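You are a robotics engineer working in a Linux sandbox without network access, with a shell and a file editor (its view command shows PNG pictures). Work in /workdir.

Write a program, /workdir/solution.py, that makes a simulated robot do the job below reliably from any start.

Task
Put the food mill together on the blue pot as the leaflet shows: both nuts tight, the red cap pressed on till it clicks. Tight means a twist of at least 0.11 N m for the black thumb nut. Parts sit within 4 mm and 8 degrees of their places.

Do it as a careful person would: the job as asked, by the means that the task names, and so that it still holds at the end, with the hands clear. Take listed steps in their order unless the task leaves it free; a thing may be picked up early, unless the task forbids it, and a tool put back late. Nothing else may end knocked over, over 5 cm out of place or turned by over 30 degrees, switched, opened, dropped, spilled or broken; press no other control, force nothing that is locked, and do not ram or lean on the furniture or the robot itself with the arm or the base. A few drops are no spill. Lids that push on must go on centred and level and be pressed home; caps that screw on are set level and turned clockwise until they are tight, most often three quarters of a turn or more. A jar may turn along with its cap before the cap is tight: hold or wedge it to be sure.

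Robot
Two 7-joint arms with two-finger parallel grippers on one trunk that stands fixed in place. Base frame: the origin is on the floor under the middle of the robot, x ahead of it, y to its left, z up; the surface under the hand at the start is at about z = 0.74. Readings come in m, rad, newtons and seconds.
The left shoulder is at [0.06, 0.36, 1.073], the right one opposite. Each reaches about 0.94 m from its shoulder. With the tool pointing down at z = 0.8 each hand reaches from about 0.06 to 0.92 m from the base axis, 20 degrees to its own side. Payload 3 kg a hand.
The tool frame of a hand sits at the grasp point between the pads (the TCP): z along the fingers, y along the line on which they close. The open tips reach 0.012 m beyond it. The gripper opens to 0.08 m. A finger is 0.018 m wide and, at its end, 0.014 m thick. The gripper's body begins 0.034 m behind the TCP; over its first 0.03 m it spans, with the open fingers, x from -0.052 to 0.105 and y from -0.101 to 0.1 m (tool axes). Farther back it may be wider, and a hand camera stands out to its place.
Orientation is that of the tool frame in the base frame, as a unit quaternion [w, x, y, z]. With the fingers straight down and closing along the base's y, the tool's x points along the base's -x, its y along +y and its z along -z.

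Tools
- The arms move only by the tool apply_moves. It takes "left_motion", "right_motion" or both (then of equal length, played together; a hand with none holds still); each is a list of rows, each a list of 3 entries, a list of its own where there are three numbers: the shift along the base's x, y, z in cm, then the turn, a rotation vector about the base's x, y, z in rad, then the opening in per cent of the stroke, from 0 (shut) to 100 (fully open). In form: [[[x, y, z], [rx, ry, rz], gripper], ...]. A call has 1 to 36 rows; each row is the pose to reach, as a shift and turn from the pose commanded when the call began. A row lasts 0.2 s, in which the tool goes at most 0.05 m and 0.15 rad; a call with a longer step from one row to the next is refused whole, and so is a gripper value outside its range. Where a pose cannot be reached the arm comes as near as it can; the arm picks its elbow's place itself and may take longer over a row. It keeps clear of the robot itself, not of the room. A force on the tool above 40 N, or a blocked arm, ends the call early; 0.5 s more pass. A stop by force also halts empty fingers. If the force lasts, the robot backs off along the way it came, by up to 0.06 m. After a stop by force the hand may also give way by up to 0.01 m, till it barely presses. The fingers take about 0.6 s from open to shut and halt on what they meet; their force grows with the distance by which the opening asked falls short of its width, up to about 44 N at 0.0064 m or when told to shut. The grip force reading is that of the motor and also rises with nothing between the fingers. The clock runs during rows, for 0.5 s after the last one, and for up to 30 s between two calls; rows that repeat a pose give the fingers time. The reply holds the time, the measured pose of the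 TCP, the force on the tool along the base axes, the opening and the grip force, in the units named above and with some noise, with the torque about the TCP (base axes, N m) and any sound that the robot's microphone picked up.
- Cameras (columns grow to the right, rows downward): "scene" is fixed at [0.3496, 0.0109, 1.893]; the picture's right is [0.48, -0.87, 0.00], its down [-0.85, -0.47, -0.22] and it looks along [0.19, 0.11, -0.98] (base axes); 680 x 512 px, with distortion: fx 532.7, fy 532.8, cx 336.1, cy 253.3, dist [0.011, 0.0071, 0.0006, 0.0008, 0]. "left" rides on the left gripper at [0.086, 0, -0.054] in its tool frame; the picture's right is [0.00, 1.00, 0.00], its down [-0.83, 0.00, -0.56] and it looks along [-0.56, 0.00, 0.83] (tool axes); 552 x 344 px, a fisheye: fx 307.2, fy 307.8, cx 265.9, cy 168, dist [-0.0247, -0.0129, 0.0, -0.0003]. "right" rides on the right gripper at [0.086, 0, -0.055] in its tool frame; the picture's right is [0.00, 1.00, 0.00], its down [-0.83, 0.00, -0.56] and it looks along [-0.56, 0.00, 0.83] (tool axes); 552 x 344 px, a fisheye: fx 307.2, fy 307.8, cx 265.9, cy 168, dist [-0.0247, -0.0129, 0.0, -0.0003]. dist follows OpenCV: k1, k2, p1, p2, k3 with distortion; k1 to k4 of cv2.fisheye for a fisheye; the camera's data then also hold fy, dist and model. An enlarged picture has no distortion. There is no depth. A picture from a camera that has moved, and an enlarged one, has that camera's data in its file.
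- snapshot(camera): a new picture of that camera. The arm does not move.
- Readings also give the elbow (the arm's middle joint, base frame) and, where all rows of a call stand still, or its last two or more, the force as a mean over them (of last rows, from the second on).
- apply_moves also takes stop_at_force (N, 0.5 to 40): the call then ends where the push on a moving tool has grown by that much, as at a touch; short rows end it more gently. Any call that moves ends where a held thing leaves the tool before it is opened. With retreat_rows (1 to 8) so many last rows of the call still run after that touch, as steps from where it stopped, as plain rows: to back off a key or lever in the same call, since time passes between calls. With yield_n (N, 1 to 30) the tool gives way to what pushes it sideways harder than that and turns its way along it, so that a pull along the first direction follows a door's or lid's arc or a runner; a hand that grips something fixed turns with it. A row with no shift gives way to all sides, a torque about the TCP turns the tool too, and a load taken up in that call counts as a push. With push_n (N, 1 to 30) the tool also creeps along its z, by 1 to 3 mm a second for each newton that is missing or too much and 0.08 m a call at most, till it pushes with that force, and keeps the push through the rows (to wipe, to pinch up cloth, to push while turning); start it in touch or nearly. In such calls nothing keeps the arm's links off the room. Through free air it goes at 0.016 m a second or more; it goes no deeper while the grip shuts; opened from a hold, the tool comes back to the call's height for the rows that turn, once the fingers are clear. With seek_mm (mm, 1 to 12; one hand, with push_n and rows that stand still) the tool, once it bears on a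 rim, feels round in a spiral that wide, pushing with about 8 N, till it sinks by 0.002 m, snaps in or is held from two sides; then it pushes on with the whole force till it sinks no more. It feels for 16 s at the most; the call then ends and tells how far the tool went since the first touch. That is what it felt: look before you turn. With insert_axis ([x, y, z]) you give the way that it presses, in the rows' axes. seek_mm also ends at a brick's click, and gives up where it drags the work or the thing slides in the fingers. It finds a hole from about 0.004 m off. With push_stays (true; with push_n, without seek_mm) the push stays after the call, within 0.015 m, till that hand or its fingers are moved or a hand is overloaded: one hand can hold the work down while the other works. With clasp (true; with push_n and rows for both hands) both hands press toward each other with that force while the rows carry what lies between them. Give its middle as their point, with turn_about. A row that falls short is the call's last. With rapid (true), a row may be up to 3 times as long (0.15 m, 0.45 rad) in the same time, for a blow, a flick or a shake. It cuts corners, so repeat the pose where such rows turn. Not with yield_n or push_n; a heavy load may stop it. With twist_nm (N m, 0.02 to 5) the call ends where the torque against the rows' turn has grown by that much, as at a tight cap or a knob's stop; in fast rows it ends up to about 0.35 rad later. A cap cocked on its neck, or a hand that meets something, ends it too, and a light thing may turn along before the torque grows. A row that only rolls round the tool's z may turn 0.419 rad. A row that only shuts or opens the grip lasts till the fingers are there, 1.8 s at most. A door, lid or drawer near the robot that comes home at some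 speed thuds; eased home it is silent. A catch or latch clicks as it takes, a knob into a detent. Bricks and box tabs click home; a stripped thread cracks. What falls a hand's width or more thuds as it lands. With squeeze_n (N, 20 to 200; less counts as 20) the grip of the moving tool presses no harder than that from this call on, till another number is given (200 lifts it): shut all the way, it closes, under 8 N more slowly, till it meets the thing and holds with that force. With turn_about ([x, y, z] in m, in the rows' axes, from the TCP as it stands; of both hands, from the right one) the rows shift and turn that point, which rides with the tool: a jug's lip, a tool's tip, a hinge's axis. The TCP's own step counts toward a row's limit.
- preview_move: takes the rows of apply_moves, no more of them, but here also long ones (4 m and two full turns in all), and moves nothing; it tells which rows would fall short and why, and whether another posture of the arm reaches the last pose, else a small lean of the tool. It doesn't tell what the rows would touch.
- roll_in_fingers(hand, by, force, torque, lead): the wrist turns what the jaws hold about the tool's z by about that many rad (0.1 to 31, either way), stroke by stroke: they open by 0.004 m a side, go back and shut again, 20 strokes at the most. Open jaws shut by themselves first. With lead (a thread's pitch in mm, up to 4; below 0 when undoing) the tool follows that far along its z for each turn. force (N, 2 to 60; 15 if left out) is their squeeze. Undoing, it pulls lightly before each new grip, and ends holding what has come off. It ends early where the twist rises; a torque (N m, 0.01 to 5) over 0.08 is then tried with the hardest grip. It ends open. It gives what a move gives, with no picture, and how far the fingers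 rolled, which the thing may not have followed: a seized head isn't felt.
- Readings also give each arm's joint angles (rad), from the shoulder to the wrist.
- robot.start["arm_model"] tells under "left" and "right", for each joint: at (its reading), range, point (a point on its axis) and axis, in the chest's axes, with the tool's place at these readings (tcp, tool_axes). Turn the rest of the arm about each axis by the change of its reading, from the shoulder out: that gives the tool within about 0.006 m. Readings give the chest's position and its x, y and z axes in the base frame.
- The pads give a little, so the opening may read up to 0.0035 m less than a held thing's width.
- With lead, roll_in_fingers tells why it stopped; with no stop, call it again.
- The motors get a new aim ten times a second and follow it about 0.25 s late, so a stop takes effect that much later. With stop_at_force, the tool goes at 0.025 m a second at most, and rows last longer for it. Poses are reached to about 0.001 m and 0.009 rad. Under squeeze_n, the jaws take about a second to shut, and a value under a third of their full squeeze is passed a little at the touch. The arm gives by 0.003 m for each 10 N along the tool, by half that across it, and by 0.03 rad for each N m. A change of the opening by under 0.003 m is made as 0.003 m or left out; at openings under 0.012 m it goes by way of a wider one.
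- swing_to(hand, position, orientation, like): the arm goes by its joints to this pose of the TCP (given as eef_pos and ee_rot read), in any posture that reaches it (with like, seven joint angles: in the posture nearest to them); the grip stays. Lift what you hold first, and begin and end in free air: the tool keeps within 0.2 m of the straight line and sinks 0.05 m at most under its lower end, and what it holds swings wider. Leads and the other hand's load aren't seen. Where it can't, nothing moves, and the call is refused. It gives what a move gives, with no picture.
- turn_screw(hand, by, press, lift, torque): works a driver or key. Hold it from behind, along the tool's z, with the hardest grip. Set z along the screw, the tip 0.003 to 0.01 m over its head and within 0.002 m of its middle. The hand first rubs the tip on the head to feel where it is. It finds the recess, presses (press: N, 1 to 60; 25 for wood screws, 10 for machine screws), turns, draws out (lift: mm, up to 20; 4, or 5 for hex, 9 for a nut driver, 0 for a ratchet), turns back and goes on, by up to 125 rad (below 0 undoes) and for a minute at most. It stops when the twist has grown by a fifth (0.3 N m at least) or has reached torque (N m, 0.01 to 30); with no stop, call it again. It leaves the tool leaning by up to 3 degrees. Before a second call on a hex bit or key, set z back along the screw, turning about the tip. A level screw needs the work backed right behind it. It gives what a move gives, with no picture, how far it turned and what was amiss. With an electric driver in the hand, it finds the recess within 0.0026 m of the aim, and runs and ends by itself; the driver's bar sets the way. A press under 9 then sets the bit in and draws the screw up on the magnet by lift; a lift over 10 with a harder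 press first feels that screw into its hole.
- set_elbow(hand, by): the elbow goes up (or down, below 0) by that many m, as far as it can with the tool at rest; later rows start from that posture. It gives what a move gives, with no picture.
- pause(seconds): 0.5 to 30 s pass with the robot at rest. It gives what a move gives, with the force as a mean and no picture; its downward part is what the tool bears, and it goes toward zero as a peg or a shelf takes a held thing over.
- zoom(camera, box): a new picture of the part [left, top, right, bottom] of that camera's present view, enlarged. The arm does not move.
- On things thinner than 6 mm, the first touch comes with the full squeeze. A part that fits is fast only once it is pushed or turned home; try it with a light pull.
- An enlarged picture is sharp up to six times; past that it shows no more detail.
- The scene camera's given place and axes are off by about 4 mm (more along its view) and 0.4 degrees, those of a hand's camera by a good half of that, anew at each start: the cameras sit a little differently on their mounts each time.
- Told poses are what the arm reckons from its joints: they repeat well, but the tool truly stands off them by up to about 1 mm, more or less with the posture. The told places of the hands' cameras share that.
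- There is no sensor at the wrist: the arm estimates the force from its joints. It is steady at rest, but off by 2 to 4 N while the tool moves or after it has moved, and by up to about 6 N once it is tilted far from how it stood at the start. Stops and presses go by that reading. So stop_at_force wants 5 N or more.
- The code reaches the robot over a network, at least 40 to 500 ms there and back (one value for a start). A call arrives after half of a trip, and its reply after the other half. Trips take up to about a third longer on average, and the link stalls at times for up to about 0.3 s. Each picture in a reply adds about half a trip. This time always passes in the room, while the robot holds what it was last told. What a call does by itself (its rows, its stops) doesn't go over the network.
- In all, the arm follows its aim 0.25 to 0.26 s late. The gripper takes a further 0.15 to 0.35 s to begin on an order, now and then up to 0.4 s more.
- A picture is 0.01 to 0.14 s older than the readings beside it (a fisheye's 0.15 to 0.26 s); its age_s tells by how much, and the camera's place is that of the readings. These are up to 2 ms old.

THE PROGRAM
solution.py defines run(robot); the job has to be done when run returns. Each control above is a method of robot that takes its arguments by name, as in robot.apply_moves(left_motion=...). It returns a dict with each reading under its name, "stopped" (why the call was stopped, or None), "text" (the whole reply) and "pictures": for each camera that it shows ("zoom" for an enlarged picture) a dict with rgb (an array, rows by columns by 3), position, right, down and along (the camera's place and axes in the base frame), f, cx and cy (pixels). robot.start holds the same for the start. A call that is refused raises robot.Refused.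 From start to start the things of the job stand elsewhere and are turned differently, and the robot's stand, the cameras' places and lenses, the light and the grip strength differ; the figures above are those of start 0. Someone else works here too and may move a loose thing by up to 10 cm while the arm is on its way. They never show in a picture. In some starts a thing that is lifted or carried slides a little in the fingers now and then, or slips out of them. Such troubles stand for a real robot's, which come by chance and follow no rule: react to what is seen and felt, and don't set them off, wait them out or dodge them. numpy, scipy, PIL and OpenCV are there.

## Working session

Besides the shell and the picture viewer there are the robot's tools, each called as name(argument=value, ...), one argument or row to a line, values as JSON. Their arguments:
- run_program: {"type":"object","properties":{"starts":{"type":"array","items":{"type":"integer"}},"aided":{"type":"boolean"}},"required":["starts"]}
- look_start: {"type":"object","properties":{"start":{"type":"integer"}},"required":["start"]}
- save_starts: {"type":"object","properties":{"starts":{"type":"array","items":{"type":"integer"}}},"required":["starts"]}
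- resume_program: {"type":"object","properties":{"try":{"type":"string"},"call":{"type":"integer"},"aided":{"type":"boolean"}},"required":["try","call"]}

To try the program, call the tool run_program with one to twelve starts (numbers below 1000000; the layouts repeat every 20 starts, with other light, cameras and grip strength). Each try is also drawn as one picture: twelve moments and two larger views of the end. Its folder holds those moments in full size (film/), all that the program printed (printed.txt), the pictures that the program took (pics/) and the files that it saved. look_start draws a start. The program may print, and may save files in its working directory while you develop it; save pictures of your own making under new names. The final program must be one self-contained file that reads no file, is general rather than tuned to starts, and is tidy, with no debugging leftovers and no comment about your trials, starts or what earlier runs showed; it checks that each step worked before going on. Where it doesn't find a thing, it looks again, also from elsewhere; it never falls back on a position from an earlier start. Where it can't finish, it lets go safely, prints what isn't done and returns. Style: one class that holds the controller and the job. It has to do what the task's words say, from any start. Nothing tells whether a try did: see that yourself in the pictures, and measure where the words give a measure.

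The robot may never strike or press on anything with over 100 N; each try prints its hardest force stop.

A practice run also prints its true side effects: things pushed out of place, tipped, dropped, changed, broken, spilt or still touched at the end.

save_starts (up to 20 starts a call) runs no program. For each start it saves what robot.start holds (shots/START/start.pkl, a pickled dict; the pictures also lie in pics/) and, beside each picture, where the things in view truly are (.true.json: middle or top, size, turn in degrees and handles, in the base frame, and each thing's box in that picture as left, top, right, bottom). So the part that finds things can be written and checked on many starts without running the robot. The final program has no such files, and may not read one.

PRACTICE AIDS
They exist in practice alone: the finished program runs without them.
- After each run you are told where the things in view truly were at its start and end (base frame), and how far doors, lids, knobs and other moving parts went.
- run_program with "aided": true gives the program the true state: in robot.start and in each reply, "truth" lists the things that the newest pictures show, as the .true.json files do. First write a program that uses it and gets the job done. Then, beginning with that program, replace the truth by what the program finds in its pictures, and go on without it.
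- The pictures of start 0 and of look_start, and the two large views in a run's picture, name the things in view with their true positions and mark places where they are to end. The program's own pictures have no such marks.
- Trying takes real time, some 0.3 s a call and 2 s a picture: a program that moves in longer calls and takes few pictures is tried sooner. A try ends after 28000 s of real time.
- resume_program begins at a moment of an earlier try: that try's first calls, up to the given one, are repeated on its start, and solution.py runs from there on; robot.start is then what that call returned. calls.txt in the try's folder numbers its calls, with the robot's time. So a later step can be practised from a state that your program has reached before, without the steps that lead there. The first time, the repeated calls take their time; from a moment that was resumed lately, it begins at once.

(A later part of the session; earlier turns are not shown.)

run_program(
  starts=[164,165,168,171,173,175,176,179,180,181,189,192],
)

```text
start 164: the program ran to its end; ended at 1287 s after 482 calls; force stops 0; side effects: none; picture: runs/040_start164/film.png
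truly, at the start (base frame, m): blue enamel pot middle [0.614, 0.187, 0.78], turned 11.0 degrees; mill hopper middle [0.576, 0.504, 0.788], turned -79.0 degrees; sieve disc middle [0.61, -0.19, 0.757], turned -90.0 degrees; mill paddle middle [0.61, -0.06, 0.794], turned -90.0 degrees; spacer sleeve middle [0.671, -0.311, 0.754], turned 52.0 degrees; cross bar middle [0.419, 0.455, 0.752], turned -102.0 degrees; mill crank middle [0.505, -0.164, 0.771], turned -90.0 degrees; black thumb nut middle [0.385, 0.128, 0.748], turned 58.0 degrees; black thumb nut middle [0.459, -0.084, 0.756], turned 37.0 degrees; red spindle cap middle [0.412, -0.153, 0.757], turned -119.0 degrees; paddle board middle [0.53, -0.125, 0.752], turned -90.0 degrees; food mill leaflet middle [0.903, 0.201, 0.873], turned -85.0 degrees; hopper board middle [0.532, 0.495, 0.744], turned -79.0 degrees
truly, at the end (base frame, m): blue enamel pot middle [0.614, 0.187, 0.78], turned 11.0 degrees; mill hopper middle [0.615, 0.187, 0.841], turned -124.0 degrees; sieve disc middle [0.615, 0.187, 0.812], turned -145.0 degrees; mill paddle middle [0.615, 0.187, 0.85], turned -124.0 degrees; spacer sleeve middle [0.615, 0.187, 0.845], turned 112.0 degrees; cross bar middle [0.615, 0.188, 0.864], turned -124.0 degrees; mill crank middle [0.64, 0.17, 0.891], turned -34.0 degrees; black thumb nut middle [0.67, 0.268, 0.876], turned 49.0 degrees; black thumb nut middle [0.56, 0.106, 0.876], turned 33.0 degrees; red spindle cap middle [0.615, 0.187, 0.891], turned -74.0 degrees; hopper board middle [0.532, 0.495, 0.744], turned -79.0 degrees
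disc: the disc is no longer where it was
the food mill is together

start 165: the program ran to its end; ended at 1123 s after 450 calls; force stops 0; side effects: none; picture: runs/040_start165/film.png
truly, at the start (base frame, m): blue enamel pot middle [0.673, 0.266, 0.78], turned -11.0 degrees; mill hopper middle [0.672, 0.522, 0.788], turned -95.0 degrees; sieve disc middle [0.743, -0.176, 0.757], turned -68.0 degrees; mill paddle middle [0.656, 0.082, 0.79], turned -133.0 degrees; spacer sleeve middle [0.532, 0.259, 0.754], turned 2.0 degrees; cross bar middle [0.546, 0.626, 0.752], turned -104.0 degrees; mill crank middle [0.635, -0.101, 0.771], turned 108.0 degrees; black thumb nut middle [0.458, 0.003, 0.748], turned 32.0 degrees; black thumb nut middle [0.548, 0.167, 0.748], turned -72.0 degrees; red spindle cap middle [0.788, 0.042, 0.757], turned -45.0 degrees; hopper board middle [0.628, 0.526, 0.744], turned -95.0 degrees; paddle board middle [0.661, -0.051, 0.752], turned -87.0 degrees
truly, at the end (base frame, m): blue enamel pot middle [0.674, 0.266, 0.78], turned -11.0 degrees; mill hopper middle [0.675, 0.266, 0.841], turned -122.0 degrees; sieve disc middle [0.674, 0.266, 0.812], turned -16.0 degrees; mill paddle middle [0.674, 0.266, 0.851], turned 59.0 degrees; spacer sleeve middle [0.674, 0.265, 0.845], turned -65.0 degrees; cross bar middle [0.674, 0.267, 0.864], turned -122.0 degrees; mill crank middle [0.701, 0.25, 0.891], turned -31.0 degrees; black thumb nut middle [0.623, 0.183, 0.876], turned -3.0 degrees; black thumb nut middle [0.726, 0.349, 0.876], turned -168.0 degrees; red spindle cap middle [0.675, 0.265, 0.892], turned -86.0 degrees; hopper board middle [0.628, 0.526, 0.744], turned -95.0 degrees
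the food mill is together

start 168: the program ran to its end; ended at 1141 s after 468 calls; force stops 0; side effects: none; picture: runs/040_start168/film.png
truly, at the start (base frame, m): blue enamel pot middle [0.627, 0.223, 0.78], turned -16.0 degrees; mill hopper middle [0.683, 0.473, 0.788], turned -93.0 degrees; sieve disc middle [0.756, -0.196, 0.757], turned -173.0 degrees; mill paddle middle [0.772, -0.053, 0.791], turned 99.0 degrees; spacer sleeve middle [0.477, 0.138, 0.754], turned 121.0 degrees; cross bar middle [0.518, 0.586, 0.752], turned -69.0 degrees; mill crank middle [0.653, -0.039, 0.771], turned -102.0 degrees; black thumb nut middle [0.491, 0.188, 0.748], turned -172.0 degrees; black thumb nut middle [0.648, 0.05, 0.756], turned -27.0 degrees; red spindle cap middle [0.453, 0.037, 0.749], turned 101.0 degrees; paddle board middle [0.636, -0.079, 0.752], turned -92.0 degrees; hopper board middle [0.63, 0.513, 0.744], turned -89.0 degrees
truly, at the end (base frame, m): blue enamel pot middle [0.627, 0.223, 0.78], turned -16.0 degrees; mill hopper middle [0.628, 0.224, 0.841], turned -104.0 degrees; sieve disc middle [0.628, 0.223, 0.812], turned -128.0 degrees; mill paddle middle [0.628, 0.223, 0.851], turned 76.0 degrees; spacer sleeve middle [0.629, 0.223, 0.845], turned 16.0 degrees; cross bar middle [0.628, 0.223, 0.864], turned -104.0 degrees; mill crank middle [0.658, 0.215, 0.891], turned -14.0 degrees; black thumb nut middle [0.651, 0.319, 0.876], turned 110.0 degrees; black thumb nut middle [0.604, 0.128, 0.876], turned -86.0 degrees; red spindle cap middle [0.629, 0.223, 0.891], turned 131.0 degrees; hopper board middle [0.63, 0.513, 0.744], turned -89.0 degrees
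disc: the disc is no longer where it was
the food mill is together

start 171: the program ran to its end; ended at 1593 s after 639 calls; force stops 0; side effects: none; picture: runs/040_start171/film.png
truly, at the start (base frame, m): blue enamel pot middle [0.749, 0.263, 0.78], turned -141.0 degrees; mill hopper middle [0.699, 0.545, 0.788], turned -89.0 degrees; sieve disc middle [0.79, -0.262, 0.754], turned -26.0 degrees; mill paddle middle [0.811, 0.051, 0.787], turned -60.0 degrees; spacer sleeve middle [0.702, 0.119, 0.754], turned -56.0 degrees; cross bar middle [0.557, 0.517, 0.752], turned 82.0 degrees; mill crank middle [0.704, -0.098, 0.771], turned 93.0 degrees; black thumb nut middle [0.587, 0.06, 0.752], turned 179.0 degrees; black thumb nut middle [0.534, 0.142, 0.748], turned 46.0 degrees; red spindle cap middle [0.616, -0.21, 0.757], turned -157.0 degrees; paddle board middle [0.714, -0.098, 0.752], turned -93.0 degrees; hopper board middle [0.654, 0.544, 0.744], turned -89.0 degrees
truly, at the end (base frame, m): blue enamel pot middle [0.749, 0.263, 0.78], turned -141.0 degrees; mill hopper middle [0.75, 0.263, 0.841], turned -119.0 degrees; sieve disc middle [0.749, 0.263, 0.812], turned -90.0 degrees; mill paddle middle [0.75, 0.263, 0.851], turned -119.0 degrees; spacer sleeve middle [0.75, 0.263, 0.845], turned -178.0 degrees; cross bar middle [0.75, 0.263, 0.864], turned 61.0 degrees; mill crank middle [0.778, 0.248, 0.89], turned -29.0 degrees; black thumb nut middle [0.703, 0.177, 0.876], turned 147.0 degrees; black thumb nut middle [0.797, 0.349, 0.876], turned 44.0 degrees; red spindle cap middle [0.752, 0.262, 0.893], turned -162.0 degrees; hopper board middle [0.654, 0.544, 0.744], turned -89.0 degrees
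crank: the crank slipped out of the fingers
crank: the crank slipped out of the fingers
crank: the crank slipped out of the fingers
crank: the crank slipped out of the fingers
crank: the crank is no longer where it was
the food mill is together

start 173: the program ran to its end; ended at 1680 s after 600 calls; force stops 0; side effects: none; picture: runs/040_start173/film.png
truly, at the start (base frame, m): blue enamel pot middle [0.66, 0.224, 0.78], turned -166.0 degrees; mill hopper middle [0.589, 0.491, 0.788], turned -89.0 degrees; sieve disc middle [0.726, -0.215, 0.757], turned 158.0 degrees; mill paddle middle [0.451, -0.082, 0.791], turned 94.0 degrees; spacer sleeve middle [0.532, 0.06, 0.754], turned 119.0 degrees; cross bar middle [0.44, 0.563, 0.752], turned -95.0 degrees; mill crank middle [0.558, -0.124, 0.771], turned -123.0 degrees; black thumb nut middle [0.463, 0.109, 0.748], turned 41.0 degrees; black thumb nut middle [0.491, 0.194, 0.748], turned -155.0 degrees; red spindle cap middle [0.508, -0.299, 0.749], turned 47.0 degrees; paddle board middle [0.58, -0.125, 0.752], turned -90.0 degrees; hopper board middle [0.544, 0.491, 0.744], turned -89.0 degrees; food mill leaflet middle [0.948, 0.203, 0.873], turned -104.0 degrees
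truly, at the end (base frame, m): blue enamel pot middle [0.66, 0.224, 0.78], turned -166.0 degrees; mill hopper middle [0.66, 0.225, 0.841], turned -104.0 degrees; sieve disc middle [0.66, 0.224, 0.812], turned -163.0 degrees; mill paddle middle [0.66, 0.224, 0.85], turned 77.0 degrees; spacer sleeve middle [0.659, 0.224, 0.845], turned 45.0 degrees; cross bar middle [0.659, 0.224, 0.864], turned -104.0 degrees; mill crank middle [0.69, 0.217, 0.89], turned -13.0 degrees; black thumb nut middle [0.683, 0.32, 0.876], turned 18.0 degrees; black thumb nut middle [0.636, 0.129, 0.876], turned 91.0 degrees; red spindle cap middle [0.66, 0.224, 0.893], turned -163.0 degrees; hopper board middle [0.544, 0.491, 0.744], turned -89.0 degrees
bar: the bar slipped out of the fingers
crank: the crank slipped out of the fingers
crank: the crank is no longer where it was
crank: the crank slipped out of the fingers
the food mill is together

start 175: the program ran to its end; ended at 1150 s after 465 calls; force stops 0; side effects: none; picture: runs/040_start175/film.png
truly, at the start (base frame, m): blue enamel pot middle [0.669, 0.116, 0.78], turned 168.0 degrees; mill hopper middle [0.681, 0.409, 0.788], turned -90.0 degrees; sieve disc middle [0.787, -0.238, 0.756], turned -146.0 degrees; mill paddle middle [0.509, 0.005, 0.783], turned -175.0 degrees; spacer sleeve middle [0.603, -0.392, 0.754], turned 91.0 degrees; cross bar middle [0.483, 0.308, 0.751], turned -99.0 degrees; mill crank middle [0.594, -0.272, 0.771], turned -26.0 degrees; black thumb nut middle [0.54, -0.201, 0.756], turned -159.0 degrees; black thumb nut middle [0.743, -0.053, 0.748], turned -92.0 degrees; red spindle cap middle [0.68, -0.154, 0.757], turned -44.0 degrees; paddle board middle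 [0.63, -0.225, 0.752], turned -90.0 degrees
truly, at the end (base frame, m): blue enamel pot middle [0.668, 0.115, 0.78], turned 168.0 degrees; mill hopper middle [0.668, 0.116, 0.841], turned -127.0 degrees; sieve disc middle [0.669, 0.116, 0.812], turned -116.0 degrees; mill paddle middle [0.669, 0.115, 0.85], turned 54.0 degrees; spacer sleeve middle [0.669, 0.116, 0.845], turned 151.0 degrees; cross bar middle [0.669, 0.115, 0.864], turned -127.0 degrees; mill crank middle [0.644, 0.134, 0.891], turned 144.0 degrees; black thumb nut middle [0.61, 0.037, 0.876], turned -177.0 degrees; black thumb nut middle [0.727, 0.194, 0.876], turned -58.0 degrees; red spindle cap middle [0.668, 0.116, 0.891], turned -16.0 degrees
cap: the cap is no longer where it was
the food mill is together

start 176: the program ran to its end; ended at 374 s after 197 calls; force stops 4, the hardest at 52 N; side effects: fm paddle is still touched; picture: runs/040_start176/film.png
truly, at the start (base frame, m): blue enamel pot middle [0.56, 0.238, 0.78], turned -101.0 degrees; mill hopper middle [0.589, 0.538, 0.788], turned -89.0 degrees; sieve disc middle [0.686, -0.224, 0.757], turned 177.0 degrees; mill paddle middle [0.518, -0.265, 0.785], turned 102.0 degrees; spacer sleeve middle [0.484, 0.02, 0.762], turned 1.0 degrees; cross bar middle [0.438, 0.264, 0.744], turned 92.0 degrees; mill crank middle [0.508, -0.107, 0.771], turned -24.0 degrees; black thumb nut middle [0.677, 0.089, 0.748], turned 147.0 degrees; black thumb nut middle [0.415, -0.272, 0.748], turned 89.0 degrees; red spindle cap middle [0.471, -0.157, 0.757], turned 88.0 degrees; food mill leaflet middle [0.82, 0.212, 0.873], turned -87.0 degrees; paddle board middle [0.541, -0.095, 0.752], turned -92.0 degrees
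truly, at the end (base frame, m): blue enamel pot middle [0.56, 0.238, 0.78], turned -101.0 degrees; mill hopper middle [0.56, 0.238, 0.841], turned -119.0 degrees; sieve disc middle [0.561, 0.238, 0.812], turned -26.0 degrees; mill paddle middle [0.353, -0.629, 1.027], turned 0.0 degrees; spacer sleeve middle [0.484, 0.02, 0.762], turned 1.0 degrees; cross bar middle [0.438, 0.264, 0.744], turned 92.0 degrees; mill crank middle [0.508, -0.107, 0.771], turned -24.0 degrees; black thumb nut middle [0.677, 0.089, 0.748], turned 147.0 degrees; black thumb nut middle [0.415, -0.272, 0.748], turned 89.0 degrees; red spindle cap middle [0.471, -0.157, 0.757], turned 88.0 degrees; hopper board middle [0.544, 0.537, 0.744], turned -89.0 degrees
disc: the disc slipped out of the fingers
paddle: the paddle doesn't lie in the fingers as it should
paddle: the right arm fell short
paddle: stopped in row 1 (right hand): the force on the tool passed its limit at 52 N (the readings are from after the stop); the commanded pose is now the measured one
paddle: the right arm fell short
paddle: stopped in row 1 (right hand): the force on the tool passed its limit at 47 N (the readings are from after the stop); the commanded pose is now the measured one
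paddle: the right arm fell short
paddle: stopped in row 1 (right hand): the force on the tool passed its limit at 51 N (the readings are from after the stop); the commanded pose is now the measured one
paddle: the right arm fell short
taking the hands away: stopped in row 1 (right hand): the force on the tool passed its limit at 48 N (the readings are from after the stop); the commanded pose is now the measured one
not done: paddle, sleeve, bar, nut 1, nut 2, crank, cap

start 179: the program ran to its end; ended at 1175 s after 402 calls; force stops 0; side effects: none; picture: runs/040_start179/film.png
truly, at the start (base frame, m): blue enamel pot middle [0.649, 0.1, 0.78], turned -129.0 degrees; mill hopper middle [0.626, 0.467, 0.788], turned -89.0 degrees; sieve disc middle [0.66, -0.24, 0.757], turned -90.0 degrees; mill paddle middle [0.761, -0.077, 0.784], turned 0.0 degrees; spacer sleeve middle [0.506, 0.051, 0.754], turned 170.0 degrees; cross bar middle [0.475, 0.198, 0.744], turned 111.0 degrees; mill crank middle [0.555, -0.214, 0.771], turned -90.0 degrees; black thumb nut middle [0.448, 0.037, 0.748], turned 169.0 degrees; black thumb nut middle [0.399, -0.322, 0.748], turned 33.0 degrees; red spindle cap middle [0.74, -0.364, 0.749], turned -146.0 degrees; paddle board middle [0.58, -0.175, 0.752], turned -90.0 degrees; food mill leaflet middle [0.917, 0.115, 0.873], turned -86.0 degrees
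truly, at the end (base frame, m): blue enamel pot middle [0.649, 0.1, 0.78], turned -129.0 degrees; mill hopper middle [0.649, 0.1, 0.841], turned -117.0 degrees; sieve disc middle [0.649, 0.101, 0.812], turned -48.0 degrees; mill paddle middle [0.649, 0.1, 0.851], turned 63.0 degrees; spacer sleeve middle [0.649, 0.1, 0.845], turned -98.0 degrees; cross bar middle [0.648, 0.1, 0.864], turned 63.0 degrees; mill crank middle [0.676, 0.087, 0.891], turned -27.0 degrees; black thumb nut middle [0.693, 0.188, 0.876], turned -161.0 degrees; black thumb nut middle [0.604, 0.013, 0.876], turned 26.0 degrees; red spindle cap middle [0.649, 0.1, 0.891], turned -87.0 degrees; hopper board middle [0.581, 0.466, 0.744], turned -89.0 degrees
the food mill is together

start 180: the program ran to its end; ended at 1348 s after 445 calls; force stops 0; side effects: none; picture: runs/040_start180/film.png
truly, at the start (base frame, m): blue enamel pot middle [0.603, 0.143, 0.78], turned 178.0 degrees; mill hopper middle [0.636, 0.441, 0.788], turned 72.0 degrees; sieve disc middle [0.608, -0.3, 0.754], turned -3.0 degrees; mill paddle middle [0.61, 0.015, 0.786], turned -84.0 degrees; spacer sleeve middle [0.449, 0.217, 0.754], turned 34.0 degrees; cross bar middle [0.396, 0.274, 0.744], turned -88.0 degrees; mill crank middle [0.564, -0.165, 0.771], turned 103.0 degrees; black thumb nut middle [0.601, -0.408, 0.748], turned -14.0 degrees; black thumb nut middle [0.499, -0.093, 0.756], turned 73.0 degrees; red spindle cap middle [0.458, -0.013, 0.757], turned -59.0 degrees; hopper board middle [0.591, 0.406, 0.744], turned -89.0 degrees; paddle board middle [0.59, -0.142, 0.752], turned -89.0 degrees
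truly, at the end (base frame, m): blue enamel pot middle [0.602, 0.142, 0.78], turned 177.0 degrees; mill hopper middle [0.602, 0.142, 0.841], turned 52.0 degrees; sieve disc middle [0.602, 0.142, 0.812], turned 41.0 degrees; mill paddle middle [0.602, 0.142, 0.85], turned -128.0 degrees; spacer sleeve middle [0.602, 0.142, 0.845], turned 23.0 degrees; cross bar middle [0.602, 0.142, 0.864], turned -128.0 degrees; mill crank middle [0.578, 0.161, 0.891], turned 142.0 degrees; black thumb nut middle [0.663, 0.219, 0.876], turned 123.0 degrees; black thumb nut middle [0.542, 0.065, 0.876], turned 4.0 degrees; red spindle cap middle [0.601, 0.142, 0.891], turned -29.0 degrees
nut 2: the nut 2 slipped out of the fingers
the food mill is together

start 181: the program ran to its end; ended at 1090 s after 440 calls; force stops 0; side effects: none; picture: runs/040_start181/film.png
truly, at the start (base frame, m): blue enamel pot middle [0.645, 0.172, 0.78], turned -67.0 degrees; mill hopper middle [0.656, 0.572, 0.788], turned -85.0 degrees; sieve disc middle [0.826, -0.161, 0.757], turned 3.0 degrees; mill paddle middle [0.719, -0.028, 0.791], turned -177.0 degrees; spacer sleeve middle [0.503, 0.295, 0.754], turned 95.0 degrees; cross bar middle [0.485, 0.471, 0.752], turned -74.0 degrees; mill crank middle [0.647, -0.136, 0.771], turned 23.0 degrees; black thumb nut middle [0.529, -0.18, 0.756], turned -57.0 degrees; black thumb nut middle [0.569, -0.136, 0.756], turned -87.0 degrees; red spindle cap middle [0.744, -0.221, 0.757], turned 110.0 degrees; paddle board middle [0.671, -0.116, 0.752], turned -88.0 degrees
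truly, at the end (base frame, m): blue enamel pot middle [0.645, 0.171, 0.78], turned -67.0 degrees; mill hopper middle [0.645, 0.171, 0.841], turned -131.0 degrees; sieve disc middle [0.644, 0.171, 0.812], turned -50.0 degrees; mill paddle middle [0.646, 0.171, 0.851], turned 50.0 degrees; spacer sleeve middle [0.646, 0.17, 0.845], turned 96.0 degrees; cross bar middle [0.646, 0.171, 0.864], turned -130.0 degrees; mill crank middle [0.67, 0.151, 0.89], turned -40.0 degrees; black thumb nut middle [0.709, 0.246, 0.876], turned -64.0 degrees; black thumb nut middle [0.581, 0.097, 0.876], turned -47.0 degrees; red spindle cap middle [0.647, 0.17, 0.892], turned 95.0 degrees; hopper board middle [0.611, 0.568, 0.744], turned -85.0 degrees
the food mill is together

start 189: the program ran to its end; ended at 1235 s after 465 calls; force stops 0; side effects: none; picture: runs/040_start189/film.png
truly, at the start (base frame, m): blue enamel pot middle [0.663, 0.233, 0.78], turned -69.0 degrees; mill hopper middle [0.642, 0.589, 0.788], turned -9.0 degrees; sieve disc middle [0.696, -0.198, 0.755], turned 99.0 degrees; mill paddle middle [0.77, 0.072, 0.789], turned -1.0 degrees; spacer sleeve middle [0.564, -0.135, 0.762], turned -108.0 degrees; cross bar middle [0.586, 0.4, 0.749], turned -171.0 degrees; mill crank middle [0.606, -0.025, 0.771], turned 69.0 degrees; black thumb nut middle [0.5, -0.04, 0.756], turned 41.0 degrees; black thumb nut middle [0.526, 0.171, 0.748], turned -66.0 degrees; red spindle cap middle [0.488, -0.102, 0.757], turned -36.0 degrees; paddle board middle [0.641, -0.041, 0.752], turned -96.0 degrees; hopper board middle [0.648, 0.552, 0.744], turned -86.0 degrees
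truly, at the end (base frame, m): blue enamel pot middle [0.663, 0.233, 0.78], turned -69.0 degrees; mill hopper middle [0.664, 0.234, 0.841], turned -92.0 degrees; sieve disc middle [0.664, 0.234, 0.812], turned -71.0 degrees; mill paddle middle [0.665, 0.234, 0.851], turned 88.0 degrees; spacer sleeve middle [0.665, 0.234, 0.845], turned -97.0 degrees; cross bar middle [0.665, 0.234, 0.864], turned -92.0 degrees; mill crank middle [0.696, 0.233, 0.891], turned -2.0 degrees; black thumb nut middle [0.661, 0.136, 0.876], turned 59.0 degrees; black thumb nut middle [0.667, 0.332, 0.876], turned -165.0 degrees; red spindle cap middle [0.666, 0.234, 0.891], turned -6.0 degrees; hopper board middle [0.648, 0.552, 0.744], turned -86.0 degrees
the food mill is together

start 192: the program ran to its end; ended at 1147 s after 430 calls; force stops 0; side effects: none; picture: runs/040_start192/film.png
truly, at the start (base frame, m): blue enamel pot middle [0.575, 0.252, 0.78], turned 17.0 degrees; mill hopper middle [0.632, 0.482, 0.788], turned -3.0 degrees; sieve disc middle [0.459, -0.105, 0.757], turned 155.0 degrees; mill paddle middle [0.685, 0.094, 0.784], turned 86.0 degrees; spacer sleeve middle [0.776, -0.183, 0.754], turned -178.0 degrees; cross bar middle [0.487, 0.644, 0.752], turned -103.0 degrees; mill crank middle [0.565, -0.028, 0.771], turned -115.0 degrees; black thumb nut middle [0.433, 0.148, 0.748], turned -50.0 degrees; black thumb nut middle [0.733, 0.157, 0.748], turned -16.0 degrees; red spindle cap middle [0.446, -0.292, 0.749], turned 155.0 degrees; hopper board middle [0.585, 0.527, 0.744], turned -101.0 degrees; paddle board middle [0.58, -0.075, 0.752], turned -90.0 degrees; food mill leaflet middle [0.905, 0.281, 0.873], turned -80.0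 degrees
truly, at the end (base frame, m): blue enamel pot middle [0.575, 0.252, 0.78], turned 17.0 degrees; mill hopper middle [0.575, 0.252, 0.841], turned -88.0 degrees; sieve disc middle [0.575, 0.252, 0.812], turned -162.0 degrees; mill paddle middle [0.575, 0.252, 0.851], turned -90.0 degrees; spacer sleeve middle [0.576, 0.252, 0.845], turned 179.0 degrees; cross bar middle [0.575, 0.252, 0.864], turned 92.0 degrees; mill crank middle [0.606, 0.252, 0.891], turned 1.0 degrees; black thumb nut middle [0.572, 0.35, 0.876], turned -148.0 degrees; black thumb nut middle [0.578, 0.154, 0.876], turned -27.0 degrees; red spindle cap middle [0.576, 0.252, 0.891], turned -145.0 degrees; hopper board middle [0.585, 0.527, 0.744], turned -101.0 degrees
the food mill is together
```

View /workdir/runs/040_start176/film.png

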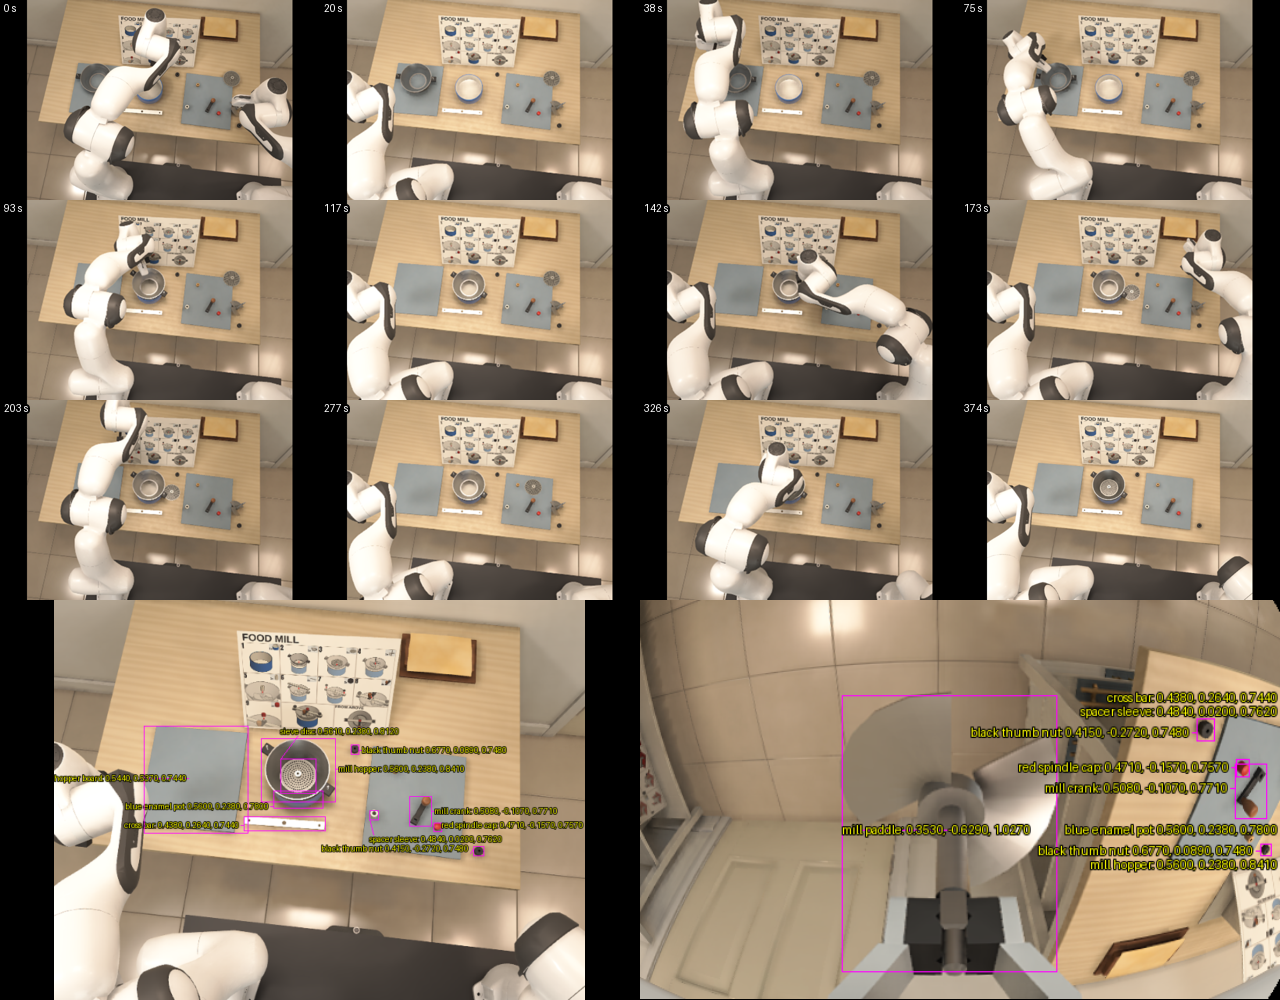

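```bash
cd /workdir && ls runs/040_start176 runs/040_start176/film && ls runs/040_start176/pics | tail -40 && cut -c1-260 runs/040_start176/calls.txt | tail -n 110
```

```text
runs/040_start176:
calls.txt
film
film.png
pics
printed.txt
solution.py

runs/040_start176/film:
00_0s.png
01_20s.png
02_38s.png
03_75s.png
04_93s.png
05_117s.png
06_142s.png
07_173s.png
08_203s.png
09_277s.png
10_326s.png
11_374s.png
148_left.json
148_left.png
150_left.json
150_left.png
152_left.json
152_left.png
155_zoom.json
155_zoom.png
157_zoom.json
157_zoom.png
162_zoom.json
162_zoom.png
173_zoom.json
173_zoom.png
175_zoom.json
175_zoom.png
181_zoom.json
181_zoom.png
188_zoom.json
188_zoom.png
189_zoom.json
189_zoom.png
191_zoom.json
191_zoom.png
193_zoom.json
193_zoom.png
194_zoom.json
194_zoom.png
205_zoom.json
205_zoom.png
207_zoom.json
207_zoom.png
210_zoom.json
210_zoom.png
212_zoom.json
212_zoom.png
215_zoom.json
215_zoom.png
221_zoom.json
221_zoom.png
88 158.7 s apply_moves
89 163.9 s apply_moves
90 164.1 s zoom
91 166.4 s apply_moves
92 166.5 s zoom
93 172.6 s apply_moves
94 172.7 s zoom
95 175.0 s apply_moves
96 175.2 s zoom
97 180.1 s apply_moves
98 180.3 s snapshot
99 182.0 s apply_moves
100 182.2 s snapshot
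101 183.7 s apply_moves
102 183.8 s snapshot
103 185.9 s apply_moves
104 186.0 s snapshot
105 187.7 s apply_moves
106 187.9 s snapshot
107 189.6 s apply_moves
108 189.8 s snapshot
109 193.1 s apply_moves
110 197.2 s apply_moves
111 197.3 s snapshot
112 199.2 s apply_moves
113 199.4 s snapshot
114 200.9 s apply_moves
115 201.1 s snapshot
116 203.2 s apply_moves
117 203.3 s snapshot
118 205.6 s apply_moves
119 205.8 s snapshot
120 207.5 s apply_moves
121 207.7 s snapshot
122 209.8 s apply_moves
123 209.9 s snapshot
124 211.8 s apply_moves
125 211.9 s snapshot
126 213.6 s apply_moves
127 213.8 s snapshot
128 227.4 s apply_moves
129 227.5 s zoom
130 229.9 s apply_moves
131 230.0 s zoom
132 238.7 s apply_moves
133 243.8 s apply_moves
134 245.3 s apply_moves
135 245.4 s zoom
136 246.9 s apply_moves
137 249.8 s apply_moves
138 251.0 s apply_moves
139 253.1 s apply_moves
140 255.7 s apply_moves
141 259.8 s apply_moves
142 261.1 s apply_moves
143 262.4 s apply_moves
144 267.5 s apply_moves
145 267.7 s zoom
146 270.0 s apply_moves
147 270.1 s zoom
148 276.7 s apply_moves
149 280.2 s swing_to
150 285.5 s apply_moves
151 287.5 s apply_moves
152 287.7 s zoom
153 289.2 s apply_moves
154 292.0 s apply_moves
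155 293.3 s apply_moves
156 295.3 s apply_moves
157 300.3 s apply_moves
158 300.4 s zoom
159 301.2 s zoom
160 303.6 s apply_moves
161 303.7 s zoom
162 306.7 s apply_moves
163 306.8 s zoom
164 307.5 s zoom
165 310.4 s apply_moves
166 312.4 s apply_moves
167 314.5 s apply_moves
168 316.6 s apply_moves
169 319.8 s apply_moves
170 321.1 s apply_moves
171 322.5 s apply_moves
172 325.9 s apply_moves
173 326.1 s zoom
174 328.4 s apply_moves
175 328.6 s zoom
176 332.4 s apply_moves
177 336.2 s apply_moves
178 336.4 s zoom
179 338.9 s apply_moves
180 339.1 s zoom
181 344.9 s apply_moves
182 345.1 s zoom
183 346.6 s apply_moves
184 349.5 s apply_moves
185 350.7 s apply_moves
186 352.8 s apply_moves
187 358.0 s apply_moves
188 358.1 s zoom
189 363.1 s apply_moves
190 364.1 s apply_moves
191 365.0 s apply_moves
192 366.0 s apply_moves
193 366.9 s apply_moves
194 368.0 s apply_moves
195 368.9 s apply_moves
196 370.0 s apply_moves
197 373.7 s apply_moves
```

```bash
cd /workdir; wc -l src/*; cat build.sh; ls dev
```

```text
   84 src/10_geometry.py
  205 src/20_models.py
  191 src/30_vision.py
  116 src/35_survey.py
   76 src/40_arms.py
  117 src/45_steps.py
  767 src/50_job.py
 1556 total
#!/bin/bash
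# ./build.sh -> final; ./build.sh dev [extra.py] -> with logging hooks; ./build.sh lib -> only dev/lib.py
cd /workdir
cat src/*.py > dev/lib.py
if [ "$1" = lib ]; then python3 -m py_compile dev/lib.py; exit; fi
if [ "$1" = dev ]; then cat src/*.py dev/hooks.py $2 > solution.py; else cat src/*.py > solution.py; fi
python3 -m py_compile solution.py && wc -l solution.py
__pycache__
base.py
cal.py
calib.py
coll.py
data.py
dims.py
droptest.py
e1.py
e2.py
e3.py
e4.py
e5.py
e6.py
e7.py
ed.py
fing.py
fits.py
hooks.py
ins.py
lg.sh
lib.py
meas.py
mont.py
mounts.pkl
mounts2.pkl
nuts.py
slides.py
stress.py
stress2.py
t1.py
t10.py
t11.py
t12.py
t2.py
t20.py
t21.py
t22.py
t23.py
t24.py
t25.py
t3.py
t30.py
t31.py
t4.py
t40.py
t41.py
t5.py
t50.py
t51.py
t52.py
t53.py
t54.py
t55.py
t56.py
t57.py
t58.py
t59.py
t6.py
t60.py
t7.py
t8.py
t9.py
v.py
```

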